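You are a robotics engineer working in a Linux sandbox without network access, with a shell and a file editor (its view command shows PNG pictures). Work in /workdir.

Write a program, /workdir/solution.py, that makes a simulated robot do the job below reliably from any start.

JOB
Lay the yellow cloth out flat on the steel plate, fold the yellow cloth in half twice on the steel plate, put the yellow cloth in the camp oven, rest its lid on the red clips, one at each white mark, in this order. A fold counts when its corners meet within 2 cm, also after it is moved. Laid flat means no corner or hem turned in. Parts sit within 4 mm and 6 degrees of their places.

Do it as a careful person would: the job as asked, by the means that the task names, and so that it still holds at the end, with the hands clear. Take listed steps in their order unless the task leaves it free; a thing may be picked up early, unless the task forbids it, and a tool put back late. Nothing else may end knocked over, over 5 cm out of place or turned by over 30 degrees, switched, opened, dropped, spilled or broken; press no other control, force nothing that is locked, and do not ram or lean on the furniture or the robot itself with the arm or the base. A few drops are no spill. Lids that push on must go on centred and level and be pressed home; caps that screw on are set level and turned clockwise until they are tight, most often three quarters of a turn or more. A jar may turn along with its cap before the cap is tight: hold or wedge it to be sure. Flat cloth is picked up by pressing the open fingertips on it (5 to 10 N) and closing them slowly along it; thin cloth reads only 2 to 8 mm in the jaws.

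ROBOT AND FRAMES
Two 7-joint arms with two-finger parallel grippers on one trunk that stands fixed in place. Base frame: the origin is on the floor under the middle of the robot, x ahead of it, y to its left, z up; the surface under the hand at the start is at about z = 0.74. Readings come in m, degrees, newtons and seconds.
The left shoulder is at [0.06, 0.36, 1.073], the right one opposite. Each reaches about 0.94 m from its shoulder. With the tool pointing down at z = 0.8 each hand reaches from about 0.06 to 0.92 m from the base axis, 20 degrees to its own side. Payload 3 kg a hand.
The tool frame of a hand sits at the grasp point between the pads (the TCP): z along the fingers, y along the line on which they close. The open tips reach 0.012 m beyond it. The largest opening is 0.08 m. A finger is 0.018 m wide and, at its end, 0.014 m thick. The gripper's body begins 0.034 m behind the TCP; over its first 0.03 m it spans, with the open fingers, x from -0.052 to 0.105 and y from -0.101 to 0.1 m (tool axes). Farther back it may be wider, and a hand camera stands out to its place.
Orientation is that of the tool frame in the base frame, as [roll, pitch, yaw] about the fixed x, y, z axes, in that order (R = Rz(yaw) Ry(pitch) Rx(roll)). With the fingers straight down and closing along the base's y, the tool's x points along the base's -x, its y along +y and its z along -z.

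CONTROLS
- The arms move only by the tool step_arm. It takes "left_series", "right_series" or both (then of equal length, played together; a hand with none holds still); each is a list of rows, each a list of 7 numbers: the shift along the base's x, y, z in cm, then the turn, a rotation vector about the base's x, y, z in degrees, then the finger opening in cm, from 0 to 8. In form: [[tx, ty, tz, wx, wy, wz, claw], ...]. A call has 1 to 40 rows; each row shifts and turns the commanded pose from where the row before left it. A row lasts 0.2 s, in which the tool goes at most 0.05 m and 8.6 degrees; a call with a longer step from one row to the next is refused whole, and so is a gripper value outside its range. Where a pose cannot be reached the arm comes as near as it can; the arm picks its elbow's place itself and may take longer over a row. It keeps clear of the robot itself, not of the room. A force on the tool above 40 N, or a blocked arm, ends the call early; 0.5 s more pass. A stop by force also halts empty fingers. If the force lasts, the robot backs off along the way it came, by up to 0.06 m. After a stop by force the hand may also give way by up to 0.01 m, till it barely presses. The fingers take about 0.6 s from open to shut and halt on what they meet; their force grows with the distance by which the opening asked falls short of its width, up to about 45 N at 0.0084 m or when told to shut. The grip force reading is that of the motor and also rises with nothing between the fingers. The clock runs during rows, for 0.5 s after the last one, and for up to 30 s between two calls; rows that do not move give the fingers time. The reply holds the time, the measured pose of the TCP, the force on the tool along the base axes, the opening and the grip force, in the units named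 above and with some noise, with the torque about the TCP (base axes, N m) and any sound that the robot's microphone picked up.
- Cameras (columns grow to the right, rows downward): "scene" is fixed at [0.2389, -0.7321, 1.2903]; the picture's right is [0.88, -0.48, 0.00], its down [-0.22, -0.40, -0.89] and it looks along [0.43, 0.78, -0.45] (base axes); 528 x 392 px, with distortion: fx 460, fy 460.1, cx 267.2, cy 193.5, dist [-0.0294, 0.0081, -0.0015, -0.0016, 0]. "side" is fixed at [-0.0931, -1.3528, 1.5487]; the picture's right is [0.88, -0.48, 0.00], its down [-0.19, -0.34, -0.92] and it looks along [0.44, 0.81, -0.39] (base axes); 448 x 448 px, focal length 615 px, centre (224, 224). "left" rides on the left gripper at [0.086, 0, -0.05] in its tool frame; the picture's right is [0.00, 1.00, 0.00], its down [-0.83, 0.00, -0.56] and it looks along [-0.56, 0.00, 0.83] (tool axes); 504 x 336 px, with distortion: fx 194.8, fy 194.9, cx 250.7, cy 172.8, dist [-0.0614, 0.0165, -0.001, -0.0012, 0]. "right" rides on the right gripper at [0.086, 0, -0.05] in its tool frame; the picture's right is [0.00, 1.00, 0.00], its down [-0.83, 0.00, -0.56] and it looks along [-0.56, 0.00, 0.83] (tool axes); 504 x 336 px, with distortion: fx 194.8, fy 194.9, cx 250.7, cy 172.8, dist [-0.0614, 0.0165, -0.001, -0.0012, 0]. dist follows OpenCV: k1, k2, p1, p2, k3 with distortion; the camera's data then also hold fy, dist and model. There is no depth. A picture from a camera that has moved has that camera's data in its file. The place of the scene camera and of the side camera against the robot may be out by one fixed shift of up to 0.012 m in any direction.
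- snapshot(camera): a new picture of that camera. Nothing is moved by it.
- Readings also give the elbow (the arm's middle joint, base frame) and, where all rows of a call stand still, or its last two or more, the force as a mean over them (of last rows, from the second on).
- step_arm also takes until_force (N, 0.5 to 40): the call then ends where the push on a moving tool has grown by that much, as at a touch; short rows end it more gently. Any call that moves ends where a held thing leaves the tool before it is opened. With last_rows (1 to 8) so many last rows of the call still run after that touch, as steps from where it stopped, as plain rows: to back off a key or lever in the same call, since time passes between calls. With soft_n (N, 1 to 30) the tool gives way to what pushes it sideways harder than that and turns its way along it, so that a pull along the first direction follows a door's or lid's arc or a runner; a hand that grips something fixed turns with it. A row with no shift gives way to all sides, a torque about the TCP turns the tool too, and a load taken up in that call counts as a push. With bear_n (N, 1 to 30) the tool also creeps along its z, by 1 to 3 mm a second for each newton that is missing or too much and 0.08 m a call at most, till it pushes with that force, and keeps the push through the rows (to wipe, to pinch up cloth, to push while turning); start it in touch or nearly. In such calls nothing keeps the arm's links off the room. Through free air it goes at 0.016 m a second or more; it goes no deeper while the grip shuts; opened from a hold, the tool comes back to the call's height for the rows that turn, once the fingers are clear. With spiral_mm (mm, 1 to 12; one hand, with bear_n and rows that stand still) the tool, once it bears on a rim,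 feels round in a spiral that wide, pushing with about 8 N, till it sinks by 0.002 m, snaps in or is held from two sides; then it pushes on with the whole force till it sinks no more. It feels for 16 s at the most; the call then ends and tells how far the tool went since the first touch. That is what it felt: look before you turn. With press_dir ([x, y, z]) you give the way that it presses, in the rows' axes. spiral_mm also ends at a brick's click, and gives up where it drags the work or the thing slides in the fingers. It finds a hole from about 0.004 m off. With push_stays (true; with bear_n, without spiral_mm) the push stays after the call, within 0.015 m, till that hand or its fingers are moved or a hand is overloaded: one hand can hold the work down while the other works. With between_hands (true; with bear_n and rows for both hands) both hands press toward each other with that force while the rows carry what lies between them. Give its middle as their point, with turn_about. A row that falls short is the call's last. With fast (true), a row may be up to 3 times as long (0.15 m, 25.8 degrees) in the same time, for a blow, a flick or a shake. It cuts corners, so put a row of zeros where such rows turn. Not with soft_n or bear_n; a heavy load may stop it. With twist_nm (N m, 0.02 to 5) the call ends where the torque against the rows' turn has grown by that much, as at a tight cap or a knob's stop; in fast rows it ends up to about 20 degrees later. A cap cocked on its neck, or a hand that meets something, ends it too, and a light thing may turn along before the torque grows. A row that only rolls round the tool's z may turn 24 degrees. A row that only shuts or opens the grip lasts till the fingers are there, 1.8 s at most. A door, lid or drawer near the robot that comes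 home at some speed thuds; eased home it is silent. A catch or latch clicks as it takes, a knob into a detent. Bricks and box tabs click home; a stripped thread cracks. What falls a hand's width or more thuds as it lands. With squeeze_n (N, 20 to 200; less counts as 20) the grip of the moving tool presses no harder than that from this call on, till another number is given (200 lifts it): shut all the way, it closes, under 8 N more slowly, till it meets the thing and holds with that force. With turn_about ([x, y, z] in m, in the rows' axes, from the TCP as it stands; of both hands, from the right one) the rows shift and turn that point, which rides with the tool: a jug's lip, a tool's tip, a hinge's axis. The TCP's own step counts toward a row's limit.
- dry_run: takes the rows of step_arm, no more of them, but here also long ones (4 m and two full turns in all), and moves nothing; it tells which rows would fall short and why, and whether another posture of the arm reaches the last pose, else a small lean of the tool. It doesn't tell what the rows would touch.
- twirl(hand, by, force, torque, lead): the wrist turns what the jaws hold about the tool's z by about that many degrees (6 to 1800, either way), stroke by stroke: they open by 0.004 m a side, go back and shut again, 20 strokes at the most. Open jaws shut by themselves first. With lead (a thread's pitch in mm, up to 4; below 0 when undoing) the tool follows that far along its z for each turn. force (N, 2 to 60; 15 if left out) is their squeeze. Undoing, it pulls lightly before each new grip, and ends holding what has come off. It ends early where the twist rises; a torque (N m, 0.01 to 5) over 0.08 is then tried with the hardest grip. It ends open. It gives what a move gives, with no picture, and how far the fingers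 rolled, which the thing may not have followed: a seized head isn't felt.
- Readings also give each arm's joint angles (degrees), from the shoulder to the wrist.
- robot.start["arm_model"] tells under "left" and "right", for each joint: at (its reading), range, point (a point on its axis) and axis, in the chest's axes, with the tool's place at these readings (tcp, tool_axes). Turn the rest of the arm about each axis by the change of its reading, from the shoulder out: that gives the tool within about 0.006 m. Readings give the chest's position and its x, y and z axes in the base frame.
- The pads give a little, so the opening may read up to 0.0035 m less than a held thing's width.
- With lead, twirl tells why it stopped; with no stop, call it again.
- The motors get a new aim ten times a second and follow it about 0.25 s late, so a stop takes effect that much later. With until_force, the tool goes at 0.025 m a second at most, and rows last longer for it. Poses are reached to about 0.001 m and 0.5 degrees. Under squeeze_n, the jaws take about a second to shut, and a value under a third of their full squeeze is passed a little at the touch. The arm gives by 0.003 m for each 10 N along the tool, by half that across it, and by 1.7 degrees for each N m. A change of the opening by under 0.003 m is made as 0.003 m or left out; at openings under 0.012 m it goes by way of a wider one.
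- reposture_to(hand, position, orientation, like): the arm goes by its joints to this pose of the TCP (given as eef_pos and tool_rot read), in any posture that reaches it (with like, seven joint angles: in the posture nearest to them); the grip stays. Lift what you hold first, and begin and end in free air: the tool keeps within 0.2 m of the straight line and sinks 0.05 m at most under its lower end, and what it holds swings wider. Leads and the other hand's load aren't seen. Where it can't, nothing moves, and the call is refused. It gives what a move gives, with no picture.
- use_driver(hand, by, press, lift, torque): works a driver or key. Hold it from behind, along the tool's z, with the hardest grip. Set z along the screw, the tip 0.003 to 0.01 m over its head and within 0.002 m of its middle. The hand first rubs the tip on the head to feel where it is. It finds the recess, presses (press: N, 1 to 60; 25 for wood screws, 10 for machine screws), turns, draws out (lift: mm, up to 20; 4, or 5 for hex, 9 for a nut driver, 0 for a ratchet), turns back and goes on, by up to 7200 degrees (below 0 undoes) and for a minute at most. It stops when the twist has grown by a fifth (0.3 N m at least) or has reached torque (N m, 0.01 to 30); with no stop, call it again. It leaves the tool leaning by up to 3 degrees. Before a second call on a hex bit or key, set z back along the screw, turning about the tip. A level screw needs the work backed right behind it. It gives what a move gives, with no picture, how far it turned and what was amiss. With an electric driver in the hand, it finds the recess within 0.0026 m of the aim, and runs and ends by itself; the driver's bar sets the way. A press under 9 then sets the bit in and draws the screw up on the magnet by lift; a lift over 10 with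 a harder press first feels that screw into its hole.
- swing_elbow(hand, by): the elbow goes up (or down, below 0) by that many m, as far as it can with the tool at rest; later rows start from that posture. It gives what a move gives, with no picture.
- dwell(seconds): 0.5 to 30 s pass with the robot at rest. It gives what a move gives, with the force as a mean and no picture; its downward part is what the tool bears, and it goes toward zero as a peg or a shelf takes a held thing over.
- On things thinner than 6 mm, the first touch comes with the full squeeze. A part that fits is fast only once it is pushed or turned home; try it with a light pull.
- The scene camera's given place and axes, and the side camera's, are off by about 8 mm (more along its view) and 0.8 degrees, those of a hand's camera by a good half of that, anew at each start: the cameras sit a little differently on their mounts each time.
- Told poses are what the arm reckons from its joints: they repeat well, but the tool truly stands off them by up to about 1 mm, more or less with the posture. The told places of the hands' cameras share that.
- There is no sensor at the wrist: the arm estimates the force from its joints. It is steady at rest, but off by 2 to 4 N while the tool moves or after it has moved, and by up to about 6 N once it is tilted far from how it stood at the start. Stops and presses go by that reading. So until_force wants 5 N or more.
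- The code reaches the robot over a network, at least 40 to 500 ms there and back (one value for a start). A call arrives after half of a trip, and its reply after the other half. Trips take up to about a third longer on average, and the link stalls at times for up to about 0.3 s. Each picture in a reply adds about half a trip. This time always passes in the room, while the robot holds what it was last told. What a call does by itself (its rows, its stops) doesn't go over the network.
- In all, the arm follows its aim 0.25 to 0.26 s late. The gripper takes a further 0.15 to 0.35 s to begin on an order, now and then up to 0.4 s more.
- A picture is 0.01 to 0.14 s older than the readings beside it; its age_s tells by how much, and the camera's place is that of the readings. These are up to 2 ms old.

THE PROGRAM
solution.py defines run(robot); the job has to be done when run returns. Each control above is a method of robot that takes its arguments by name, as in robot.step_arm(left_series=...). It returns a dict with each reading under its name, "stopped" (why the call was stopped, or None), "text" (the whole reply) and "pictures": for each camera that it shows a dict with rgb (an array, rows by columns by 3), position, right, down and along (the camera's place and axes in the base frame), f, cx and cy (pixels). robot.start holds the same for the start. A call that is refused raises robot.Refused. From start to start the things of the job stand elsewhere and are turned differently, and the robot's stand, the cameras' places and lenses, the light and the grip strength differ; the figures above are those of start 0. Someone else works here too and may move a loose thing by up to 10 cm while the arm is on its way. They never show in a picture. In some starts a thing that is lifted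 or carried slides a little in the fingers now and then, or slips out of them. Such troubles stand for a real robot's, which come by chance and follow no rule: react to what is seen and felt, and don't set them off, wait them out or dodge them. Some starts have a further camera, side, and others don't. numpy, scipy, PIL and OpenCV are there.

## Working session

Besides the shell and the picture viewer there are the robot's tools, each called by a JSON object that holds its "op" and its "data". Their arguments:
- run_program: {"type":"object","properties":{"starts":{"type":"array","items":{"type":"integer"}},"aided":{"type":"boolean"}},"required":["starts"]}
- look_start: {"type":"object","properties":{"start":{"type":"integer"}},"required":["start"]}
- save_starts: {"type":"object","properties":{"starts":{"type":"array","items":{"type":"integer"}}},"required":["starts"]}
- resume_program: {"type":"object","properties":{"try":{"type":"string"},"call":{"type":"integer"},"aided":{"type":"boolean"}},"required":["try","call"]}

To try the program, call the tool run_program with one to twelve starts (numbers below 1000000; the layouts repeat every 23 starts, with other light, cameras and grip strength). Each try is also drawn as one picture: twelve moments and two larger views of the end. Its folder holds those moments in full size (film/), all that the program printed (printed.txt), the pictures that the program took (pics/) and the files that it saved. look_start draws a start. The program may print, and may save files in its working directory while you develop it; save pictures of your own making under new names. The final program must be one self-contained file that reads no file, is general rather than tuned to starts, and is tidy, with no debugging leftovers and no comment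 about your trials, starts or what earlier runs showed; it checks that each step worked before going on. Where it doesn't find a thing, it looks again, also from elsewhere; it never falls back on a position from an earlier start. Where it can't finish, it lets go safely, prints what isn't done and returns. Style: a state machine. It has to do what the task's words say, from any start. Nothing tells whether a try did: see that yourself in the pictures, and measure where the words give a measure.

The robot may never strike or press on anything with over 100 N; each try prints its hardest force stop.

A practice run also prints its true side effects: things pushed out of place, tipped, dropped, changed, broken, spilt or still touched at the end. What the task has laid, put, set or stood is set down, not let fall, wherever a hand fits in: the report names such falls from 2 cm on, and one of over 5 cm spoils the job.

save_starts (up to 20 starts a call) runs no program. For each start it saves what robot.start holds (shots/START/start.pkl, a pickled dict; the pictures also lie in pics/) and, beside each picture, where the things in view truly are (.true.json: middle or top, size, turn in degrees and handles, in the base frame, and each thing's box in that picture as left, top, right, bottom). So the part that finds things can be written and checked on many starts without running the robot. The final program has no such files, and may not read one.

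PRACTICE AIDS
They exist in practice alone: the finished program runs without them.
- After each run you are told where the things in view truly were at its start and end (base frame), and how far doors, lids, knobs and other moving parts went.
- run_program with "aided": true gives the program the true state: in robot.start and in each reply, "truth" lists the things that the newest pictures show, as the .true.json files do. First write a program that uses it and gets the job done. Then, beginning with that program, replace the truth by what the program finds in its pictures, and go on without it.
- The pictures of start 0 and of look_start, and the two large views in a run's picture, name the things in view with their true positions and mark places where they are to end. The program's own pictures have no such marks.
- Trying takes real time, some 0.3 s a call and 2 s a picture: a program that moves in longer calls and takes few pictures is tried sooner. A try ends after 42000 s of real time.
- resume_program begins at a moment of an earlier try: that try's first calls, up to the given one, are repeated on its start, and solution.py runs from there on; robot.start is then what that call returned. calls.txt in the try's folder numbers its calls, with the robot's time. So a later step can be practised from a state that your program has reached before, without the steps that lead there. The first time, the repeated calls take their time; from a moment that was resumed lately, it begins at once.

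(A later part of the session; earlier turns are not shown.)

```bash
cd /workdir/dev; cat src/70_laundry.py; cat exp37.py
```

```text
# ---------------------------------------------------------------- handling the cloth

STRIP_HOME = (-0.113, 0.04)     # the place on the plate of the cloth folded once
NARROW = 0.15                   # closer together than this, both hands turn their cameras outward


class Laundry:
    """What the hands do to the cloth. Places are given in the plate's axes u and v."""

    def __init__(self, arms, plate):
        self.arms, self.plate = arms, plate
        self.obstacles = []     # centre and radius of what the right hand has to keep clear of
        self.outward = False    # whether the right hand's camera points away from the left hand

    def spot(self, u, v, height):
        return at(self.plate.point(u, v), self.plate.z + height)

    def aside(self, hand):
        return Pose(self.spot(-0.2, -0.03 + 0.33 * SIDE[hand], 0.25))

    def pair(self, middle, spacing, yaw=0.0, pitch=0.0, roll=0.0, opening=None):
        """Both hands side by side across the heading yaw, their fingers closing along it; roll lowers the left one."""
        swing = tipped(yaw, pitch) @ tipped(yaw - 90, roll)
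        across = swing @ at(unit(yaw + 90), 0) * spacing / 2
        if self.outward:
            lean = np.interp(spacing, (CLOSEST, 0.105, NARROW), (20, 13, 10))
            right = tool(yaw + 90, np.interp(spacing, (0.13, NARROW), (20, 10)))
        else:
            lean = np.interp(spacing, (NARROW, 0.18), (15, 10))
            right = tool(yaw - 90, -lean)
        return {'left': Pose(middle + across, swing @ tool(yaw - 90, lean), opening),
                'right': Pose(middle - across, swing @ right, opening)}

    def see(self, around=None):
        """Look down on the cloth, by default on the plate."""
        around = self.plate.point(-0.02, 0.04) if around is None else around
        arm = around - [0.125, 0] - SHOULDER['left']
        place = SHOULDER['left'] + arm * np.clip(length(arm), 0.5, 0.78) / length(arm)
        self.arms.rise(HANDS, self.plate.z + 0.1)
        self.arms.move({'right': self.aside('right'), 'left': Pose(at(self.arms.tcp('left'), self.plate.z + 0.14))})
        self.arms.travel({'left': Pose(at(place, self.plate.z + 0.275), tool(-179, -34), 8)})
        self.arms.move({'left': Pose()}, {'left': Pose()})
        return Cloth(self.arms.look('left'), around, 0.28, self.plate)

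    def approach(self, hand, pose):
        """Bring one hand to just over a pose, with the other one out of its way."""
        other = HANDS[hand == 'left']
        self.arms.move({other: self.aside(other)})
        self.arms.travel({hand: Pose(at(pose.place, self.plate.z + 0.14), pose.axes, pose.opening)})
        self.arms.arrive({hand: Pose(at(pose.place, self.plate.z + 0.045), pose.axes)})

    def approach_pair(self, middle, spacing, yaw, opening):
        """Bring both hands to just over a pair of points; sharp angles are taken only low down, where the arms clear each other."""
        def way(height, spacing, yaw):
            return self.pair(at(middle, self.plate.z + height), spacing, yaw, opening=opening)

        mild = max(yaw, -45)
        start = way(0.22, spacing, mild)
        for hand, pose in start.items():
            pose.place = self.spot(-0.12, 0.02 + 0.17 * SIDE[hand], 0.22)
        self.arms.travel(start)
        self.arms.move(way(0.15, spacing + 0.04, mild), way(0.13, spacing, mild), way(0.11, spacing, yaw))
        self.arms.arrive(way(0.045, spacing, yaw))

    def press(self, hands, force):
        arms = self.arms
        high = {hand: Pose(at(arms.tcp(hand), self.plate.z + 0.018)) for hand in hands if arms.tcp(hand)[2] > self.plate.z + 0.02}
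        if high:
            arms.move(high, step=0.02)
        arms.work(hands, [arms.opening[hands[0]]] * 4, bear_n=force)

    def pinch(self, hands, drift=None, force=7):
        """Press open fingers on the cloth and close them; with drift, the finger on that side stays where it is."""
        arms, shift = self.arms, (0, 0, 0) if drift is None else at(drift * 0.0025, 0)
        self.press(hands, force)
        for _ in range(4):
            widest = 100 * max(arms.width(hand) for hand in hands)
            with suppress(Slipped):
                arms.work(hands, [*np.arange(widest - 0.5, 0.2, -0.5), 0], shift, bear_n=force)
                break
        arms.shut(hands, bear_n=force)
        self.check_hold(hands)

    def check_hold(self, hands):
        if not all(self.arms.holds(hand) for hand in hands):
            raise Slipped('the cloth is not in the fingers')

    def let_go(self, hands, shift):
        self.arms.work(hands, [1, 2, 3, 4, 5, 5], shift)

    def put_down(self):
        """Lower onto the plate whatever hangs from the hands, and open them."""
        arms, plate = self.arms, self.plate
        hands = [hand for hand in HANDS if arms.holds(hand)]
        if hands:
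            middle = np.mean([arms.tcp(hand) for hand in hands], 0)
            if middle[2] > plate.z + 0.04 or plate.local(middle)[0] < plate.brink + 0.02:
                v = 0.04 if 'left' in hands else -0.03
                path = (at(middle, max(middle[2], plate.z + 0.24)), self.spot(-0.15, v, 0.26), self.spot(-0.075, v, 0.06))
                with suppress(Trouble):
                    for hand in set(HANDS) - set(hands):
                        arms.move({hand: Pose(arms.tcp(hand) + 0.04 * UP, opening=4)}, {hand: self.aside(hand)})
                for point in path:
                    shift = point - np.mean([arms.tcp(hand) for hand in hands], 0)
                    with suppress(Trouble):
                        arms.move({hand: Pose(arms.tcp(hand) + shift) for hand in hands}, step=0.03)
        with suppress(Trouble):
            self.let_go(HANDS, (0, 0, 0.003))

    def slide(self, grip, goal, turn):
        """Press the left hand's open fingers on the cloth at grip, carry that point to goal and turn it."""
        start = min(-15, 45 - abs(turn) / 2) - turn / 2
        self.approach('left', Pose(grip, tool(start), 8))
        self.press(('left',), 6)
        goal = at(goal, self.arms.tcp('left')[2])
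        self.arms.move({'left': Pose(goal, tool(start + np.clip(turn, -60, 60)))}, {'left': Pose(goal, tool(start + turn))},
                       step=0.008, turn=4, bear_n=6)

    def corner_heights(self, box):
        """How high each corner stands, from how its outline shifts between two views to either side of this one."""
        arms, middle, aside, tips = self.arms, self.arms.tcp('left'), 0.13, []
        for side in (1, -1):
            arms.move({'left': Pose(middle + at(side * aside * unit(self.plate.yaw + 90), 0))}, {'left': Pose()}, {'left': Pose()})
            view = arms.look('left')
            outline = Cloth(view, box.centre, 0.2, self.plate).outline
            tips.append([((outline - box.centre) @ box.diagonal(k)).max() for k in range(4)])
        return np.subtract(*tips) * (-1, -1, 1, 1) * (view.place[2] - self.plate.z) / (np.sqrt(2) * aside)

    def iron(self, corner, outward):
        """Brush a raised corner outward with the shut left fingers, just clear of the cloth, and press it down."""
        arms, arm = self.arms, corner - SHOULDER['left']
        yaw = heading(arm) + (90 if heading(arm) > -12 and length(arm) > 0.72 else -90)
        axes = tipped(heading(arm), np.interp(length(arm), (0.77, 0.85), (0, 18))) @ tool(yaw)

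        def tips(inside):
            return corner - inside * outward - TIP * axes[:2, 2]

        self.approach('left', Pose(tips(0.06), axes, 0))
        self.press(('left',), 4)
        clear = arms.tcp('left')[2] + 0.004
        arms.move({'left': Pose(at(arms.tcp('left'), clear))}, {'left': Pose(at(tips(0.014), clear))}, step=0.008)
        with suppress(Unreachable):
            arms.work(('left',), [0] * 5, bear_n=8)

    def hang_by_one(self, place, inward):
        """Pick the cloth up at one point and draw it onto the plate over the table's edge."""
        arms, edge, lane = self.arms, self.plate.brink, 0.065
        arm = place - SHOULDER['left']
        if length(arm) < PLUMB_REACH:
            yaw = -63 + wrap(heading(inward) + 90 + 63, 180)
            side = np.sign(unit(yaw - 90) @ inward)
            self.approach('left', Pose(place, tool(yaw), 4))
            self.pinch(('left',), inward)
        else:
            side = 1
            self.approach('left', Pose(place, tool(heading(arm), 30), 4))
            self.pinch(('left',))
        axes, v = tool(self.plate.yaw - 90 * side), self.plate.local(place)[1]
        arms.move({'left': Pose(at(arms.tcp('left'), self.plate.z + 0.16))},
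                  {'left': Pose(self.spot(edge + 0.06, 0.85 * v, 0.34))},
                  {'left': Pose(self.spot(edge + 0.06, 0.35 * v + 0.65 * lane, 0.34), axes)}, step=0.04)
        arms.work(('left',), [0] * 2)
        if arms.width('left') < 0.0015:
            raise Slipped('too little of the cloth is in the fingers')
        arms.move(*[{'left': Pose(self.spot(edge + u, lane, height))}
                    for u, height in ((-0.08, 0.33), (-0.08, 0.26), (-0.05, 0.16), (0.05, 0.1), (0.23, 0.05))],
                  {'left': Pose(self.spot(edge + 0.31, lane, 0.035), tipped(self.plate.yaw, 15) @ axes)}, step=0.035)
        self.let_go(('left',), (0, 0, 0.003))

    def turns_outward(self, grips):
        return grips.spacing < NARROW or wrap(grips.yaw - self.plate.yaw) < -8

    def can_take(self, grips, spare=0.0):
        """Whether both hands get at these grips on the plate, with so much to spare."""
        yaw, outward = wrap(grips.yaw - self.plate.yaw), self.turns_outward(grips)
        left, right = grips.points
        bulk = [right + (0.12 if outward else 0.04) * unit(grips.yaw - 90), right + 0.09 * unit(grips.yaw)]
        room = all(length(point - centre) > radius + spare for point in bulk for centre, radius in self.obstacles)
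        reach = all(length(point - SHOULDER[hand]) < PLUMB_REACH - 0.01 - spare for hand, point in zip(HANDS, grips.points))
        on_plate = all(u > 0.018 + spare - self.plate.half[0] and abs(v) < self.plate.half[1] - 0.018 - spare
                       for u, v in self.plate.local([left, right]))
        return room and reach and on_plate and -65 + 400 * spare < yaw < (5 if outward else 25) - 400 * spare

    def way_to_take(self, cloth, grips):
        """The least shift and turn of the cloth about its middle after which the grips can be taken; None if there is none."""
        def cost(move):
            return np.hypot(*move[:2]) + 0.0012 * abs(move[2])

        steps = np.arange(-0.12, 0.121, 0.015)
        for u, v, turn in sorted(product(steps, steps, range(-60, 61, 6)), key=cost):
            shift = self.plate.point(u, v) - self.plate.centre
            if self.can_take(grips.moved(cloth.centre, shift, turn), 0.014):
                return shift, turn
        return None

    def take_hem(self, grips):
        """Pinch a hem with both hands, lift it and pull it taut; returns the hands' spacing."""
        arms = self.arms
        self.outward = self.turns_outward(grips)
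        self.approach_pair(grips.middle, grips.spacing, grips.yaw, 4)
        self.pinch(HANDS, unit(grips.yaw))
        middle = (arms.tcp('left') + arms.tcp('right')) / 2
        spacing = grips.spacing + 0.002
        high = self.spot(-0.14, 0.04, 0.22)
        arms.move(self.pair(at(middle, self.plate.z + 0.08), spacing, grips.yaw), self.pair(high, spacing, self.plate.yaw), step=0.03)
        widest = CLOTH - np.maximum(grips.margins, 0.035).sum()
        if widest > spacing + 0.005:
            arms.move(self.pair(high, widest, self.plate.yaw), step=0.002, until_force=5)
            spacing = length(arms.tcp('left') - arms.tcp('right')) - 0.003
        self.check_hold(HANDS)
        return spacing

    def lane(self, overhang, spacing):
        """The v along which to carry a hem, so that the cloth lands on the plate and the right hand has room."""
        return max(0.02 - overhang, spacing / 2 - (0.005 if self.outward else 0.09))

    def draw_over_edge(self, spacing, overhang):
        """Hang the cloth beyond the table's edge and draw it onto the plate; its far hem comes to lie nearest."""
        def way(u, height, pitch=0, roll=0, yaw=0):
            return self.pair(self.spot(self.plate.brink + u, v, height), spacing, self.plate.yaw + yaw, pitch, roll)

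        v, roll = self.lane(overhang, spacing), np.clip(200 * overhang, -15, 15)
        self.arms.move(way(0.05, 0.28, 0, roll), way(-0.05, 0.29, 0, roll), way(-0.06, 0.18, 0, roll), step=0.04)
        self.check_hold(HANDS)
        self.arms.move(way(0.01, 0.13, 0, roll), way(0.14, 0.08, 5, roll / 2), way(0.21, 0.05, 15, 0, -4),
                       way(0.25, 0.034, 25, 0, -8), step=0.03)
        self.let_go(HANDS, (0, 0, 0.002))

    def lay_out(self, spacing, overhang):
        """Lift the cloth by its hem over the far side of the plate and lay it down toward the robot."""
        def way(u, height, pitch=0):
            return self.pair(self.spot(u, v, height), spacing, self.plate.yaw, pitch)

        arms, v = self.arms, self.lane(overhang, spacing)
        arms.move(way(-0.04, 0.25, 15), way(0.04, 0.275, 35), way(0.085, 0.27, 45), step=0.04)
        arms.move(way(0.1, 0.26, 50), step=0.007)
        arms.work(HANDS, [0] * 3)
        self.check_hold(HANDS)
        arms.move(way(0.095, 0.245, 50), way(0.035, 0.21, 35), step=0.02)
        arms.move(way(-0.045, 0.13, 15), way(-0.115, 0.06), way(-0.142, 0.04), way(-0.145, 0.019), step=0.03)
        arms.work(HANDS, [0] * 2, bear_n=3)
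        arms.work(HANDS, np.arange(0.7, 4.8, 0.5), at(-0.0027 * unit(self.plate.yaw), 0), bear_n=3)

    def fold_square(self, box):
        """Halve the flat cloth; the crease comes to lie on the far side."""
        self.outward = False
        self.approach_pair(box.centre, 0.2, box.yaw, VAR['op1'])
        self.pinch(HANDS, force=VAR['F1'])
        self.lay_halves(box.centre, box.yaw, 0.2, VAR['op1'] / 200, self.plate.point(*STRIP_HOME), self.plate.yaw, VAR['push1'])

    def fold_strip(self, box):
        arms, spacing, ahead = self.arms, VAR['sp'], unit(box.yaw)
        middle = box.centre + (box.size[0] / 2 - VAR['edge'] - spacing / 2) * ahead
        self.outward = True
        self.approach_pair(middle, spacing, box.yaw - 90, VAR['op'])
        if VAR['mode'] == 'H':
            self.press(HANDS, 3)
            arms.move({'right': Pose(arms.tcp('right') + VAR['hover'] * UP)})
            self.pinch(('left',))
            left, right = arms.tcp('left'), arms.tcp('right')
            arms.move({'left': Pose(left + at(VAR['draw'] * ahead, 0.004)), 'right': Pose(right + at(VAR['draw'] * ahead, 0))},
                      {'left': Pose(left + at(VAR['draw'] * ahead, VAR['lift']))}, step=0.005)
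            self.pinch(('right',), force=VAR['F'])
        else:
            self.pinch(HANDS, force=VAR['F'])
        self.lay_halves(middle, box.yaw - 90, spacing, VAR['op'] / 200, self.plate.point(-0.105, 0.055), self.plate.yaw - 3, VAR['push'])

    def lay_halves(self, middle, across, spacing, loop, goal, yaw, push):
        """Lift the cloth, held loop below the line that halves it, so that its halves hang side by side.

        Then draw them onto the plate over the table's edge, toward the heading yaw, till they lie round goal.
        """
        def way(ahead, height, pitch=0):
            return self.pair(at(goal + ahead * unit(yaw), self.plate.z + height), spacing, yaw, pitch)

        arms = self.arms
        PIC(self, 'pinch')
        arms.move(self.pair(at(middle, self.plate.z + 0.11), spacing, across),
                  self.pair(at(middle, self.plate.z + 0.145), spacing, max(across, -65)), way(0, 0.17), step=0.02)
        edge = (self.plate.brink - self.plate.local(goal)[0]) / np.cos(np.radians(yaw - self.plate.yaw))
        self.check_hold(HANDS)
        PIC(self, 'hang')
        arms.move(way(edge - 0.055, 0.165), way(edge - 0.055, 0.06), step=0.025)
        crease = CLOTH / 4 - loop
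        arms.move(way(edge + 0.03, 0.05), way(crease - 0.022, 0.04, 5), way(crease, 0.026, 5), step=0.02)
        PIC(self, 'laid')
        arms.work(HANDS, [1, 2, 3, 3])
        arms.move(way(crease + push, 0.028, 5), way(crease + push, 0.05, 5), step=0.012)

    def push_back(self, crease, v, goal):
        """Push the folded cloth toward the robot by its crease, from the u crease to the u goal."""
        arms = self.arms
        self.approach('left', Pose(self.plate.point(crease + 0.025, v), tool(self.plate.yaw), 7))
        self.press(('left',), 3)
        arms.move({'left': Pose(at(self.plate.point(goal + 0.007, v), arms.tcp('left')[2]))}, step=0.008, bear_n=3)
        clear = arms.tcp('left') + 0.004 * UP
        arms.move({'left': Pose(clear)}, *[{'left': Pose(clear + at(0.012 * unit(self.plate.yaw), rise))} for rise in (0, 0.05)])

    def take_overhang(self, v):
        """Take all layers by their faces where they stand out over the table's edge, and lift the cloth."""
        def tips(u, height, tilt, opening=None):
            axes = tipped(self.plate.yaw, tilt) @ tool(self.plate.yaw + 90)
            return {'right': Pose(self.spot(self.plate.brink + u, v, height) - TIP * axes[:, 2], axes, opening)}

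        arms = self.arms
        arms.move({'left': self.aside('left')})
        arms.travel(tips(0.02, 0.15, 0, 7))
        arms.move(tips(-0.02, 0.07, 50), tips(-0.035, 0.003, 50), step=0.03)
        arms.arrive(tips(0.012, 0.001, 50), step=0.012)
        with suppress(Slipped):
            arms.move(tips(-0.003, 0.005, 50, 0), step=0.002)
        arms.shut(('right',))
        if arms.width('right') < 0.002:
            raise Slipped('not all layers of the cloth are in the fingers')
        arms.move(tips(0.02, 0.065, 38), tips(0.06, 0.13, 15), tips(0.09, 0.18, 0), step=0.015, turn=5)
        self.check_hold(('right',))

    def lay_in(self, oven):
        """Draw the hanging cloth over the rim and onto the oven's floor."""
        arms, across = self.arms, heading(oven.centre - SHOULDER['right']) - 78

        def way(ahead, height):
            return {'right': Pose(at(oven.centre + ahead * unit(across), self.plate.z + RIM_TOP + height), tool(across + 270))}

        arms.move(way(-0.19, 0.1), way(-0.18, 0.075), step=0.015, turn=5)
        self.check_hold(('right',))
        arms.move(way(-0.11, 0.05), way(-0.03, 0.003), way(0.01, -0.02), way(0.055, -0.026), step=0.012)
        arms.work(('right',), [1, 2, 3, 4, 4])
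        arms.rise(('right',), self.plate.z + RIM_TOP + 0.1)


VAR = dict(op1=3.5, F1=7, push1=0.028, mode='P', op=6.0, F=10, push=0.028, hover=0.003, lift=0.012, draw=0.028, edge=0.007, sp=0.112)

_print=print
def print(*a): log(*a)
V1=[dict(op1=3.5,F1=7),dict(op1=6,F1=10)]
V2=[dict(mode='P',op=6,F=10,push=0.028),dict(mode='P',op=6.6,F=10,push=0.03),dict(mode='H',op=6,F=8,push=0.028)]
class Cyc(Job):
    n1=n2=0
    def fold_once(self):
        i=(self.k+self.n1)%len(V1); self.n1+=1; VAR.update(V1[i]); log('FOLD1',i,V1[i]); OUT.append('a%d'%i); return Job.fold_once(self)
    def fold_again(self):
        i=(self.k//2+self.n2)%len(V2); self.n2+=1; VAR.update(V2[i]); log('FOLD2',i,V2[i]); OUT.append('b%d'%i); return Job.fold_again(self)
    def draw_oven(self):
        self.done=0
        return self.spread if self.arms.state['t']<TMAX-150 else None
    def inspect(self):
        return Job.inspect(self) if self.arms.state['t']<TMAX or self.done else None
TMAX=1300
def run(robot):
    job=Cyc(robot); job.k=variant(robot); VAR['pic']=1
    try: job.run()
    except Exception: log(traceback.format_exc()); OUT.append('CRASH')
    log('OUT',*OUT)
```

```bash
cd /workdir/dev; cat src/10_base.py src/60_arms.py; cat tail0.py
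```

```text
"""Store a camp oven: spread and fold the cloth, put it in the oven, set the clips, rest the lid on them.

The job is a state machine (class Job). Everything is found in the pictures of the two hand
cameras, which are first calibrated on the edges of the steel plate. Lengths are in metres,
angles in degrees, finger openings in centimetres, all in the base frame.
"""
from collections import Counter
from contextlib import suppress
from dataclasses import dataclass
from itertools import product

import cv2
import numpy as np
from scipy import ndimage
from scipy.optimize import least_squares
from scipy.spatial.transform import Rotation

HANDS = ('left', 'right')
SIDE = {'left': 1, 'right': -1}
SHOULDER = {hand: np.array([0.06, 0.36 * SIDE[hand]]) for hand in HANDS}
SURFACE_Z = 0.74                # rough height of the table, refined by the calibration
PLUMB_REACH = 0.78              # from a shoulder, with the fingers straight down
TIP = 0.012                     # fingertips beyond the TCP
UP = np.array([0.0, 0.0, 1.0])


class Trouble(Exception):
    """A step did not work out."""


class Slipped(Trouble):
    """A hand lost what it held."""


class Unseen(Trouble):
    """A thing is not in the picture."""


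class Unreachable(Trouble):
    """An arm fell short of a pose."""


# ---------------------------------------------------------------- geometry

def unit(angle):
    return np.array([np.cos(np.radians(angle)), np.sin(np.radians(angle))])


def heading(v):
    return float(np.degrees(np.arctan2(v[1], v[0])))


def wrap(angle, period=360.0):
    return (angle + period / 2) % period - period / 2


def length(v):
    return float(np.linalg.norm(v))


def at(xy, z):
    """Points in the plane, given a height."""
    xy = np.asarray(xy, float)[..., :2]
    return np.concatenate([xy, np.broadcast_to(np.asarray(z, float)[..., None], xy.shape[:-1] + (1,))], -1)


def ring(centre, radius, angles):
    """Points at these headings round a centre."""
    return centre + np.asarray(radius)[..., None] * np.moveaxis(unit(np.asarray(angles)), 0, -1)


def spin(axis, angle):
    return Rotation.from_rotvec(np.asarray(axis, float) * angle, degrees=True).as_matrix()


def tipped(toward, angle):
    """The turn that swings downward fingers toward a heading."""
    return spin(at(unit(toward - 90), 0), angle)


def tool(yaw=0.0, lean=0.0):
    """Fingers down with the camera on the side opposite to yaw; lean swings the fingers toward yaw."""
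    return tipped(yaw, lean) @ spin(UP, yaw) @ np.diag([-1.0, 1.0, -1.0])


def fit_line(points):
    """Middle and direction of the line through points."""
    middle = points.mean(0)
    return middle, np.linalg.svd(points - middle, full_matrices=False)[2][0]


def crossing(a, u, b, v):
    """Where the lines a + s u and b + t v meet."""
    return a + u * np.linalg.solve(np.array([u, -v]).T, b - a)[0]


def disc(radius):
    return cv2.getStructuringElement(cv2.MORPH_ELLIPSE, (2 * radius + 1, 2 * radius + 1))


def box_corners(x, y, z):
    return np.array([[a, b, c] for a in x for b in y for c in z])


# ---------------------------------------------------------------- the arms

@dataclass
class Pose:
    """Where a hand is to go; whatever is None stays as it is."""
    place: object = None
    axes: object = None
    opening: float = None


def attitude(hand, axes):
    """The tool's tilt (a level rotation vector) and its yaw, the latter within the range of that wrist."""
    normal = np.cross(-UP, axes[:, 2])
    tilt = normal / max(length(normal), 1e-9) * np.degrees(np.arctan2(length(normal), -axes[2, 2]))
    middle = -63.0 * SIDE[hand]
    return np.r_[tilt[:2], middle + wrap(heading(-spin(tilt, -1) @ axes[:, 0]) - middle)]


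def cramped(hand, place, axes):
    """Whether a hand points outward close to its shoulder: unless the elbow is swung out, the wrist may flip there."""
    arm = place[:2] - SHOULDER[hand]
    return length(arm) < 0.71 and axes[:2, 2] @ unit(heading(arm)) > 0.35


class Arms:
    """The two arms: their last readings, their moves and their cameras."""

    def __init__(self, robot):
        self.robot, self.state = robot, robot.start
        self.opening = {hand: min(8.0, round(100 * self.width(hand), 1)) for hand in HANDS}
        self.mounts = {hand: np.zeros(6) for hand in HANDS}
        self.table = dict.fromkeys(HANDS)
        self.knocks = 0

    def tcp(self, hand):
        return np.array(self.state[hand + '_eef_pos'])

    def axes(self, hand):
        return Rotation.from_euler('xyz', self.state[hand + '_tool_rot'], degrees=True).as_matrix()

    def width(self, hand):
        return self.state[hand + '_grip_width']

    def force(self, hand):
        return np.array(self.state[hand + '_force'])

    def look(self, hand):
        picture = self.robot.snapshot(camera=hand)['pictures'][hand]
        view = View(picture, self.tcp(hand), self.axes(hand), self.width(hand), self.mounts[hand], self.table[hand])
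        self.table[hand] = view.table
        return view

    def rows(self, ways, step, turn):
        """Rows for straight moves through ways, each of which gives some hands a Pose."""
        hands = [hand for hand in HANDS if any(hand in way for way in ways)]
        now = {h: np.r_[self.tcp(h), attitude(h, self.axes(h)), self.opening[h]] for h in hands}
        tracks = {h: [now[h]] for h in hands}
        for way in ways:
            goal = {h: now[h].copy() for h in hands}
            for h, pose in way.items():
                if pose.place is not None:
                    goal[h][:3] = pose.place
                if pose.axes is not None:
                    goal[h][3:6] = attitude(h, pose.axes)
                if pose.opening is not None:
                    goal[h][6] = pose.opening
            gaps = [goal[h] - now[h] for h in hands]
            count = int(max(max(length(g[:3]) / step, (length(g[3:5]) + abs(g[5])) / turn) for g in gaps)) + 1
            for h in hands:
                tracks[h] += list(np.linspace(now[h], goal[h], count + 1)[1:])
            now = goal
        series = {}
        for h in hands:
            track = np.array(tracks[h])
            turns = (Rotation.from_rotvec(at(track[:, 3:5], 0), degrees=True)
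                     * Rotation.from_rotvec(track[:, 5:6] * UP, degrees=True))
            series[h] = np.c_[100 * np.diff(track[:, :3], axis=0),
                              (turns[1:] * turns[:-1].inv()).as_rotvec(degrees=True), track[1:, 6]].tolist()
        return series

    def play(self, series, **options):
        """Run rows. Returns whether a touch ended them; any other stop is trouble."""
        for first in range(0, max(map(len, series.values())), 40):
            part = {hand: rows[first:first + 40] for hand, rows in series.items()}
            self.state = self.robot.step_arm(**{hand + '_series': rows for hand, rows in part.items()}, **options)
            self.opening.update({hand: rows[-1][6] for hand, rows in part.items()})
            stopped = self.state['stopped']
            if stopped and 'left the tool' in stopped:
                raise Slipped('a hand lost its hold')
            if stopped and 'until_force' in options:
                return True
            if stopped:
                self.knocks += 1
                raise Trouble('a move was stopped: ' + stopped)
            if 'out of reach' in self.state['text']:
                raise Unreachable('a pose is out of reach')
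        return False

    def move(self, *ways, step=0.045, turn=8.0, **options):
        return self.play(self.rows(ways, step, turn), **options)

    def travel(self, way):
        """Go through free air to poses; on the way each arm turns, high up, into a plain posture with its elbow out."""
        def station(hand, place, axes):
            arm = place[:2] - SHOULDER[hand]
            reach = np.clip(length(arm), 0.65 if cramped(hand, place, axes) else 0.56, 0.7)
            return at(SHOULDER[hand] + reach * unit(heading(arm)), max(place[2], SURFACE_Z + 0.24))

        self.rise(way, SURFACE_Z + 0.14)
        self.move({hand: Pose(station(hand, self.tcp(hand), self.axes(hand)), None, pose.opening) for hand, pose in way.items()})
        for hand, pose in way.items():
            self.reposture(hand, station(hand, pose.place, pose.axes), pose.axes)
        self.move(way)

    def wing(self, hand, axes, opening):
        """Go to a pose ahead of the shoulder and swing the elbow out, ready for cramped poses."""
        self.travel({hand: Pose(at(SHOULDER[hand] + 0.65 * unit(-9 * SIDE[hand]), SURFACE_Z + 0.25), axes, opening)})
        self.state = self.robot.swing_elbow(hand=hand, by=-0.05)

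    def reposture(self, hand, place, axes):
        inward = -SIDE[hand] * heading(place[:2] - SHOULDER[hand])
        roll = inward + SIDE[hand] * attitude(hand, axes)[2]
        out = float(np.interp(roll, (-205, -185, 85, 100), (55, 15, 15, 0)))
        for like in ({'like': [inward - out, 20, out, 110, 0, 50, float(np.clip(roll, -200, 112))]}, {}):
            try:
                self.state = self.robot.reposture_to(
                    hand=hand, position=place.tolist(),
                    orientation=Rotation.from_matrix(axes).as_euler('xyz', degrees=True).tolist(), **like)
                return
            except self.robot.Refused:
                log('REFUSED', self.state[hand + '_joint angles'])
                continue
        self.move({hand: Pose(place, axes)})

    def arrive(self, *ways, within=0.002, **options):
        """Move, then take out what is left of the distance to the last way."""
        self.move(*ways, {hand: Pose() for hand in ways[-1]}, **options)
        for _ in range(3):
            gaps = {hand: pose.place - self.tcp(hand) for hand, pose in ways[-1].items()}
            if all(length(gap) < within for gap in gaps.values()):
                return
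            self.move({hand: Pose(self.tcp(hand) + gap * (1 if length(gap) > 0.003 else 0.6), ways[-1][hand].axes)
                       for hand, gap in gaps.items()})

    def work(self, hands, openings, shift=(0, 0, 0), **options):
        """Rows that run through finger openings, all with the same shift of the hands."""
        rows = [[*(100 * np.asarray(shift, float)), 0, 0, 0, opening] for opening in openings]
        return self.play({hand: rows for hand in hands}, **options)

    def shut(self, hands, **options):
        """Close the fingers fully; a soft thing that gives way in them can end a call early."""
        for _ in range(4):
            with suppress(Slipped):
                return self.work(hands, [0, 0], **options)

    def holds(self, hand):
        return self.opening[hand] == 0 and self.width(hand) > 0.0008

    def rise(self, hands, z):
        """Lift hands straight up to at least a height."""
        low = {hand: Pose(at(self.tcp(hand), z)) for hand in hands if self.tcp(hand)[2] < z - 0.005}
        if low:
            with suppress(Unreachable):
                self.move(low)
        if any(self.tcp(hand)[2] < z - 0.04 for hand in low):
            raise Unreachable('a hand does not get clear')



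# ---- dev
import pickle, os, traceback
LOG=open('log.txt','w')
import builtins
def log(*a): builtins.print(*a,file=LOG,flush=True)
def f3(v): return '('+' '.join('%.0f'%(x*1000) for x in v)+')'
def tcloth(truth):
    c=[t for t in truth or [] if t['name']=='yellow cloth']
    return (''.join(f3(p) for p in c[0]['own_corners'])+' %s %s'%(c[0]['lies_open'],c[0]['top_z'])) if c else ''
N=[0]; TAG=['']
def _look(self,hand):
    o=self.robot.snapshot(camera=hand); N[0]+=1
    pickle.dump(dict(pictures=o['pictures'],state={k:v for k,v in self.state.items() if k!='pictures'},truth=o.get('truth',[]),mount=self.mounts[hand],tag=TAG[0],plate=vars(PL[0]) if PL else None),open('v%03d.pkl'%N[0],'wb'))
    self.truth=o.get('truth',[])
    log('look',N[0],TAG[0],hand,self.state['t'],tcloth(o.get('truth')))
    v=View(o['pictures'][hand],self.tcp(hand),self.axes(hand),self.width(hand),self.mounts[hand],self.table[hand]); self.table[hand]=v.table; return v
Arms.look=_look
PL=[]
_li=Laundry.__init__
def _linit(self,arms,plate,*a): _li(self,arms,plate,*a); PL[:]=[plate]; log('plate',plate)
Laundry.__init__=_linit
_play=Arms.play
def _p(self,series,**o):
    try: return _play(self,series,**o)
    finally:
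        s=self.state; log(' ',s['t'],*[h[0]+f3(s[h+'_eef_pos'])+' q%.0f/%.0f/%.0f y%.0f w%.1f F'%(*np.array(s[h+'_joint angles'])[[2,4,5]],attitude(h,self.axes(h))[2],1000*s[h+'_grip_width'])+f3(np.array(s[h+'_force'])/1000) for h in series],o or '',s['stopped'] or '',*[l for l in s['text'].split('\n') if 'reach' in l or 'sound' in l.lower()])
Arms.play=_p
def variant(robot):
    import re
    m=re.search(r'start(\d+)',os.getcwd()); log(os.getcwd())
    return int(m.group(1)) if m else int(abs(robot.start['right_eef_pos'][0])*1e4+abs(robot.start['left_eef_pos'][1])*1e4)
def restore(robot,path):
    job=Job(robot); import glob
    for f in sorted(glob.glob('/workdir/runs/%s/v*.pkl'%path)):
        o=pickle.load(open(f,'rb'))
        if o['plate']: job.plate=Plate(**o['plate']); job.arms.mounts[list(o['pictures'])[0]]=o['mount']
    if 'left_eef_pos' not in robot.start: job.arms.state=robot.dwell(seconds=0.5)
    job.laundry=Laundry(job.arms,job.plate); return job
def scene(robot,name):
    cv2.imwrite(name+'.png',robot.snapshot(camera='scene')['pictures']['scene']['rgb'][:,:,::-1])
def handpic(robot,h,name):
    cv2.imwrite(name+'.png',robot.snapshot(camera=h)['pictures'][h]['rgb'][:,:,::-1])
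def pop():
    ls=open('/workdir/dev/queue.txt').read().split('\n'); open('/workdir/dev/queue.txt','w').write('\n'.join(ls[1:])); log('VAR',ls[0]); return eval(ls[0])
def true(job,name): return [t for t in job.arms.truth if t['name']==name][0]
def errs(job,n):
    try: T=np.array(true(job,'yellow cloth')['own_corners'])
    except IndexError: return '?'
    D=np.sort(np.linalg.norm(T[:,None]-T[None],axis=2),1)
    return '[%s]'%' '.join('%.0f'%(1000*d) for d in (np.unique(D[:,1]) if n==1 else [D.max()]))

OUT=[]
def LOGRIM(*a): log('rim',*[x if isinstance(x,str) else round(float(x),4) for x in a])
def LOGCLIP(F,c):
    t=min([t for t in F.arms.truth if t['name']=='rim clip'] or [None],key=lambda t:t and length(t['centre'][:2]-c.place))
    if t: log('clip',np.round(1000*(c.place-t['centre'][:2]),1),'%.1f'%wrap(c.yaw-t['yaw'],180),np.round(1000*c.size,1))
def LOGMARK(F,p,m):
    for o in [t for t in F.arms.truth if t['name']=='camp oven']:
        c=np.array(o['centre'][:2]); m=o['yaw']+72*round((m-o['yaw'])/72); d=p-ring(c,RIM,m); log('mark %.0f r%.1f t%.1f'%(wrap(m),1000*d@unit(m),1000*d@unit(m+90)))
def clipstate(job):
    o=true(job,'camp oven'); out=[]
    for t in job.arms.truth:
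        if t['name']=='rim clip' and t['centre'][2]>0.775:
            d=np.array(t['centre'][:2])-o['centre'][:2]; a=wrap(heading(d)-o['yaw'],72)
            out.append([1000*(length(d)-RIM),1000*RIM*np.radians(a),1000*t['centre'][2]-827,wrap(t['yaw']-90-heading(d),180)])
    return '%d clips r%.0f t%.0f z%.0f a%.0f'%(len(out),*np.abs(out).max(0))
def LOGFAIL(state): log(traceback.format_exc()); OUT.append('!'+state.__name__)
def LOGBOX(job):
    b=job.box; log(b); a=job.cloth.area/CLOTH**2
    if job.done>=2 and a<0.35: OUT.append('%s%s%s'%('OV' if TAG[0]=='check_stowed' else 'F2',errs(job,2),VAR.get('w','')))
    elif job.done>=1 and a<0.6: OUT.append('F1'+errs(job,1)+VAR.get('w',''))
    else: OUT.append('%.2f'%a)
def LOGLID(job,lid,seat):
    try: t=true(job,'camp oven lid'); o=true(job,'camp oven'); OUT.append('lid'+f3(np.subtract(t['centre'],o['centre']))+'%.0f/%.0f'%(wrap(t['yaw']-o['yaw'],180),t['tilt']))
    except IndexError: OUT.append('lid'+f3(lid.centre-seat.centre))
def LOGEARS(job,h,g):
    try:
        T=np.array(true(job,'yellow cloth')['own_corners']); b=job.box
        T=np.array([T[np.argmin(np.linalg.norm(T[:,:2]-b.corner(k),axis=1))]-at(b.corner(k),0.741) for k in range(4)])
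        log('ears',f3(h),'gaps',f3(g),'true z',f3(T[:,2]),'d',f3(np.linalg.norm(T,axis=1))); OUT.append('E'+f3(np.linalg.norm(T,axis=1)))
    except IndexError: OUT.append('E?')
NP=[0]
def PIC(L,tag):
    a=L.arms
    if tag=='pinch': VAR['w']='%.1f/%.1f'%tuple(1000*a.width(h) for h in HANDS); log('STEP pinch',VAR['w'])
    elif VAR.get('pic'):
        log('STEP',tag,tcloth(a.robot.snapshot(camera='scene').get('truth')))
def corners(job): return np.array(true(job,'yellow cloth')['own_corners'])
```

```bash
cd /workdir/dev; cat src/40_cloth.py; cat seq.py ctx.sh folds.py
```

```text
# ---------------------------------------------------------------- the cloth

CLOTH = 0.273                   # side of the square cloth
CHECK = CLOTH / 10              # period of its gingham
GRIP_DEPTH = 0.026              # how far inside a hem the TCP is set down for a pinch
BLUR = 0.003                    # how far the outline seen lies outside the true one
CLOSEST = 0.086                 # least spacing of the two hands


@dataclass
class Hem:
    """A straight piece of hem that lies open; the cloth is on the left of the way from start to end."""
    start: np.ndarray
    end: np.ndarray
    shade: int                  # 1 where the outermost stripe is yellow, -1 where it is white
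    leg_at_start: float = 0.0   # length of the hem that it meets in a corner, if any
    leg_at_end: float = 0.0

    @property
    def span(self):
        return length(self.end - self.start)

    @property
    def along(self):
        return (self.end - self.start) / self.span

    @property
    def inward(self):
        return np.array([-self.along[1], self.along[0]])


@dataclass
class Grips:
    """Two pinch points on one hem, the left one first when the hem faces the robot."""
    points: list
    margins: np.ndarray         # from each to the end of what is seen of the hem
    corners: np.ndarray         # whether that end is a corner of the cloth
    worth: float                # their spacing, less what had to be given up in safe distance

    @property
    def yaw(self):
        return heading(self.points[0] - self.points[1]) - 90

    @property
    def spacing(self):
        return length(self.points[0] - self.points[1])

    @property
    def middle(self):
        return (self.points[0] + self.points[1]) / 2

    @property
    def whole(self):
        return self.spacing + self.margins.sum() > CLOTH - 0.012

    def moved(self, pivot, shift, turn):
        points = [pivot + shift + spin(UP, turn)[:2, :2] @ (point - pivot) for point in self.points]
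        return Grips(points, self.margins, self.corners, self.worth)

    def overhang(self, spacing):
        """How far the middle of the whole hem lies to the left of the middle between the hands."""
        hidden = CLOTH - spacing - self.margins.sum()
        return (self.margins[0] - self.margins[1] + hidden * (int(self.corners[1]) - int(self.corners[0]))) / 2


@dataclass
class Box:
    """The rectangle that the outline follows; sides and corners count from the far one, leftward."""
    centre: np.ndarray
    yaw: float
    size: np.ndarray            # along yaw and across it
    side_gaps: np.ndarray       # how far the outline strays from each side
    corner_gaps: np.ndarray     # how far it keeps from each corner

    def fits(self, long, short, play, corner_play):
        """Whether the outline is a rectangle with these sides."""
        return (np.abs(np.sort(self.size) - (short, long)).max() < 0.012
                and (self.side_gaps < play).all() and (self.corner_gaps < corner_play).all())

    def diagonal(self, k):
        """The way out over a corner."""
        return unit(self.yaw + 45 + 90 * k)

    def corner(self, k):
        signs = np.array([(1, 1), (-1, 1), (-1, -1), (1, -1)][k])
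        return self.centre + (signs * self.size / 2) @ np.array([unit(self.yaw), unit(self.yaw + 90)])


class Cloth:
    """The cloth as one view shows it: its outline and the hems along that outline."""

    def __init__(self, view, centre, reach, plate, z=None):
        self.plan = Plan(view, centre, reach, (z or plate.z) + 0.001, 0.001)
        colours = cv2.GaussianBlur(self.plan.colours, (0, 0), 0.8)
        self.warm = np.nan_to_num(colours[..., WARM])
        not_red = colours[..., GREEN] > -0.3
        yellow = cv2.morphologyEx(np.uint8((self.warm > 0.78) & not_red), cv2.MORPH_OPEN, disc(1))
        on_table = plate.local(self.plan.xy)[..., 0] > plate.brink + 0.007
        mask = np.uint8((self.warm > 0.1) & not_red & on_table) & cv2.dilate(yellow, disc(25))
        mask = cv2.morphologyEx(cv2.morphologyEx(mask, cv2.MORPH_OPEN, disc(2)), cv2.MORPH_CLOSE, disc(10))
        labels, _ = ndimage.label(mask)
        counts = np.bincount(labels[yellow > 0], minlength=2)[1:]
        if counts.max() < 600:
            raise Unseen('the cloth is not in sight')
        self.mask = ndimage.binary_fill_holes(labels == 1 + np.argmax(counts))
        blind = np.pad(np.isnan(colours[..., WARM]), 1, constant_values=True)
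        self.whole = not (cv2.dilate(np.uint8(blind), disc(3))[1:-1, 1:-1] & self.mask).any()
        self.overhangs = plate.local(self.plan.xy[self.mask])[:, 0].min() < plate.brink + 0.009
        self.area = self.mask.sum() * self.plan.step ** 2
        self.centre = self.plan.xy[self.mask].mean(0)
        contour = max(cv2.findContours(np.uint8(self.mask), cv2.RETR_EXTERNAL, cv2.CHAIN_APPROX_NONE)[0], key=len)
        self.outline = self.plan.points(contour[::1 if cv2.contourArea(contour, oriented=True) > 0 else -1, 0])

    def box(self):
        (x, y), size, yaw = cv2.minAreaRect(np.float32(1000 * self.outline))
        size = np.array(size[::1 if abs(wrap(yaw, 180)) <= 45 else -1]) / 1000
        centre, yaw = np.array([x, y]) / 1000, wrap(yaw, 90)
        for _ in range(3):
            offsets, slopes, gaps = [], [], []
            for k in range(4):
                out, along = ((self.outline - centre) @ unit(yaw + 90 * (k + j)) for j in (0, 1))
                side = (out > 0) & (np.abs(along) < size[1 - k % 2] / 2 - 0.022)
                if side.sum() < 10:
                    return Box(centre, yaw, size, np.ones(4), np.ones(4))
                out, along = out[side], along[side]
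                offsets.append(np.percentile(out, 65))
                gaps.append(np.abs(out - offsets[-1]).max())
                slopes.append((np.polyfit(along, out, 1)[0], np.ptp(along) ** 2 / (np.std(out) + 0.001)))
            offsets, slopes = np.array(offsets), np.array(slopes)
            centre = centre + (offsets[:2] - offsets[2:]) / 2 @ np.array([unit(yaw), unit(yaw + 90)])
            size = offsets[:2] + offsets[2:]
            yaw -= np.degrees(np.average(slopes[:, 0], weights=slopes[:, 1]))
        box = Box(centre, yaw, size - 2 * BLUR, np.array(gaps), None)
        box.corner_gaps = np.array([0 if self.covers(box.corner(k)) else np.linalg.norm(self.outline - box.corner(k), axis=1).min()
                                    for k in range(4)])
        return box

    def _straight_stretches(self):
        """Evenly spaced points along each nearly straight stretch of the outline, and the way inward from it."""
        smooth = np.float32(1000 * ndimage.gaussian_filter1d(self.outline, 2.5, axis=0, mode='wrap'))
        bends = sorted(np.argmin(np.abs(smooth - p).sum(1)) for p in cv2.approxPolyDP(smooth, 3.5, True))
        for first, last in zip(bends, bends[1:] + [bends[0] + len(smooth)]):
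            points = np.take(self.outline, np.arange(first, last + 1), axis=0, mode='wrap')
            if length(points[-1] - points[0]) > 0.02:
                middle, along = fit_line(points)
                along *= np.sign(along @ (points[-1] - points[0]))
                inward = np.array([-along[1], along[0]])
                ticks = np.arange((points[0] - middle) @ along, (points[-1] - middle) @ along, 0.001)
                bow = np.polyfit((points - middle) @ along, (points - middle) @ inward, 2 if len(ticks) > 80 else 1)
                yield middle + ticks[:, None] * along + np.polyval(bow, ticks)[:, None] * inward, inward

    def hems(self, checks=2):
        """Hems, in order round the outline: behind them so many checks run parallel, beginning with a whole stripe."""
        depths = 0.004 + np.arange(27 * checks) * CHECK / 27
        pieces = []
        for line, inward in self._straight_stretches():
            warm = self.plan.read(self.warm, line[:, None] + depths[:, None] * inward)
            waves = (warm * np.exp(-2j * np.pi * (depths / CHECK - 0.25))).reshape(-1, checks, 27).mean(2)
            waves = ndimage.uniform_filter1d(waves, 27, axis=0, mode='reflect')
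            runs = []
            for shade, blur in ((1, 0.0026), (-1, 0.0013)):
                depth = blur - np.angle(shade * waves * np.exp(2j * np.pi * blur / CHECK)) * CHECK / (2 * np.pi)
                good = ((np.abs(depth - blur) < 0.0033) & (np.abs(waves) > 0.06)).all(1)
                for run, in ndimage.find_objects(ndimage.label(good)[0]):
                    if run.stop - run.start >= 18:
                        ends = line[[run.start, run.stop - 1]] + depth[run, 0].mean() * inward
                        runs.append((run.start, Hem(ends[0], ends[1], shade)))
            pieces += [hem for _, hem in sorted(runs, key=lambda run: run[0])]
        return join_hems(pieces)

    def covers(self, point):
        return self.plan.read(self.mask, np.array([point]))[0] > 0.5

    def single_grips(self):
        """Pinch points for one hand, each with the way inward: near corners first, then on hems, then on the bare outline."""
        def worth(hem):
            leg = max(hem.leg_at_start, hem.leg_at_end)
            return hem.span + 0.2 * (leg > 0) + 0.5 * leg

        for hem in sorted(self.hems(1), key=worth, reverse=True):
            along = 0.04 if hem.leg_at_start else hem.span - 0.04 if hem.leg_at_end else hem.span / 2
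            yield hem.start + along * hem.along + GRIP_DEPTH * hem.inward, hem.inward
        for point in self.outline[::len(self.outline) // 6]:
            inward = unit(heading(self.centre - point))
            yield point + GRIP_DEPTH * inward, inward

    def hem_grips(self):
        """For each hem, pleated or not, that is open far enough: where two hands can pinch one layer of it."""
        hems = self.hems()
        for k, first in enumerate(hems):
            last = None
            for hem in hems[k:] + hems[:k]:
                if last and not (hem.shade == last.shade and length(hem.start - last.end) < 0.07
                                 and abs(wrap(heading(hem.along) - heading(first.along))) < 30):
                    break
                last = hem
                span, legs = length(last.end - first.start), np.array([first.leg_at_start, last.leg_at_end])
                corners = (legs > 0.06) & ((legs == legs.max()) | (span > CLOTH - 0.02))
                ends = ((first.start, first.along, first.inward), (last.end, -last.along, last.inward))
                wanted, least = np.array([(0.04, 0.033) if corner else
                                          (0.016, 0.012) if self.covers(end - 0.025 * along + 0.012 * inward) else
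                                          (0.032, 0.025) for corner, (end, along, inward) in zip(corners, ends)]).T
                share = max(0.0, (CLOSEST + wanted.sum() - span) / (wanted - least).sum())
                if share <= 1:
                    margins = wanted + share * (least - wanted)
                    points = [end + m * along + GRIP_DEPTH * inward for m, (end, along, inward) in zip(margins, ends)]
                    yield Grips(points, margins, corners, span - wanted.sum())


def join_hems(hems):
    """Join pieces that are in line with each other, and mark the corners where two hems meet."""
    def meeting(a, b):
        return length(b.start - a.end), wrap(heading(b.along) - heading(a.along))

    k = 0
    while len(hems) > 1 and k < len(hems):
        a, b = hems[k - 1], hems[k]
        gap, turn = meeting(a, b)
        if gap < 0.035 and abs(turn) < 16 and a.shade == b.shade and abs((b.start - a.end) @ a.inward) < 0.007:
            a.end = b.end
            del hems[k]
        else:
            k += 1
    for a, b in zip(hems, hems[1:] + hems[:1]):
        gap, turn = meeting(a, b)
        if gap < 0.045 and abs(turn - 90) < 18:
            a.end = b.start = crossing(a.start, a.along, b.start, b.along)
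            a.leg_at_end, b.leg_at_start = b.span, a.span
    return [hem for hem in hems if hem.span > 0.025]


exec(open('/workdir/dev/lib.py').read())
# seq.py cols size run_start:first-last ...
ims=[]; cols=int(sys.argv[1]); size=int(sys.argv[2])
for a in sys.argv[3:]:
    r,rg=a.split(':'); lo,hi=map(int,rg.split('-')); last=None
    V=[(n,newview(f)) for n in range(lo,hi+1) for f in ['/workdir/runs/%s/v%03d.pkl'%(r.replace('_','_start'),n)] if glob.glob(f)]
    V=[(n,v) for n,v in V if v.tag=='inspect']
    for i,(n,v) in enumerate(V):
        try: c=Cloth(v,v.plate.point(-0.03,0.04),0.215,v.plate)
        except Trouble: continue
        if last is not None and abs(c.area-last.area)<0.001 and length(c.centre-last.centre)<0.004: continue
        last=c; ims.append(cv2.resize(draw_cloth(v,c,'%s %d'%(r[4:],n)),(size,size),interpolation=cv2.INTER_AREA))
tile(ims,cols)
#!/bin/bash
# ctx.sh run_start pattern nbefore [nth]
grep -v '^    \|^  File\|^Traceback\|^<run_path\|^$\|^Box\|^rim \| *dtype' /workdir/runs/$1/log.txt | sed 's/ (the readings.*//; s/; the commanded.*//; s/: the force on the tool passed its limit//; s/, approached as far as the arm can//' > /tmp/l.txt
n=$(grep -n "$2" /tmp/l.txt | sed -n "${4:-1}p" | cut -d: -f1); sed -n "$((n-$3)),$((n+${5:-0}))p" /tmp/l.txt | cut -c1-175
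exec(open('/workdir/dev/lib.py').read())
np.set_printoptions(precision=0,suppress=True,linewidth=200)
ims=[]
def T(v):
    t=[t for t in v.truth if t['name']=='yellow cloth']; return t and (np.array(t[0]['own_corners']),t[0]['lies_open'])
def pic(v,c,r,z,lab,TT):
    pl=Plan(v,c,r,z,r/110); im=rgbplan(v,pl).copy()
    for q in TT: cv2.circle(im,tuple(np.round((q[:2]-pl.origin)/pl.step).astype(int).tolist()),2,(255,0,0),-1)
    im=np.ascontiguousarray(im.transpose(1,0,2)[::-1,::-1]); cv2.putText(im,lab,(3,12),0,0.45,(0,255,255)); ims.append(im)
for d in sorted(glob.glob('/workdir/runs/%s_start*'%sys.argv[1]),key=lambda s:int(s.split('start')[1])):
    V=[(f[-7:-4],newview(f)) for f in sorted(glob.glob(d+'/v*.pkl'))]; V=[(n,v) for n,v in V if v.tag in('inspect','check_stowed','check_corners') and T(v)]
    flat=strip=order=None; s=d.split('start')[1]; prev=''
    for n,v in V:
        P,o=T(v)
        if v.tag=='check_corners': flat=P; strip=None; continue
        if flat is None: continue
        # order: NL(top,left) FL(bottom,left) FR NR
        c=flat.mean(0); order=[int(np.argmax((flat-c)[:,:2]@a)) for a in ((-1,1),(1,1),(1,-1),(-1,-1))]; Q=P[order]*1000
        if o>0.85: continue
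        if strip is None:
            strip=Q; sv=(n,v,P); print(s,n,'strip top-bottom L',Q[0]-Q[1],'R',Q[3]-Q[2],'yaw %.0f'%(heading(Q[0]-Q[3])-90)); prev='s'; continue
        if prev=='s' and o>0.42 and np.abs(Q-strip).max()<30: continue
        if prev=='s':
            pic(sv[1],sv[1].plate.point(-0.1,0.04),0.155,0.742,s+'/'+sv[0],sv[2]); pic(v,v.plate.point(-0.1,0.04),0.11,0.745,s+'/'+n,P)
            print('     ',n,'stack rel. to mean: Lout',Q[0]-Q.mean(0),'Lin',Q[1]-Q.mean(0),'Rin',Q[2]-Q.mean(0),'Rout',Q[3]-Q.mean(0)); prev='k'
        elif v.tag=='check_stowed':
            pic(v,P.mean(0)[:2]+[0.03,0.08],0.14,0.77,s+'/'+n+' oven',P); print('     ',n,'oven               : Lout',Q[0]-Q.mean(0),'Lin',Q[1]-Q.mean(0),'Rin',Q[2]-Q.mean(0),'Rout',Q[3]-Q.mean(0))
tile(ims,9)
```

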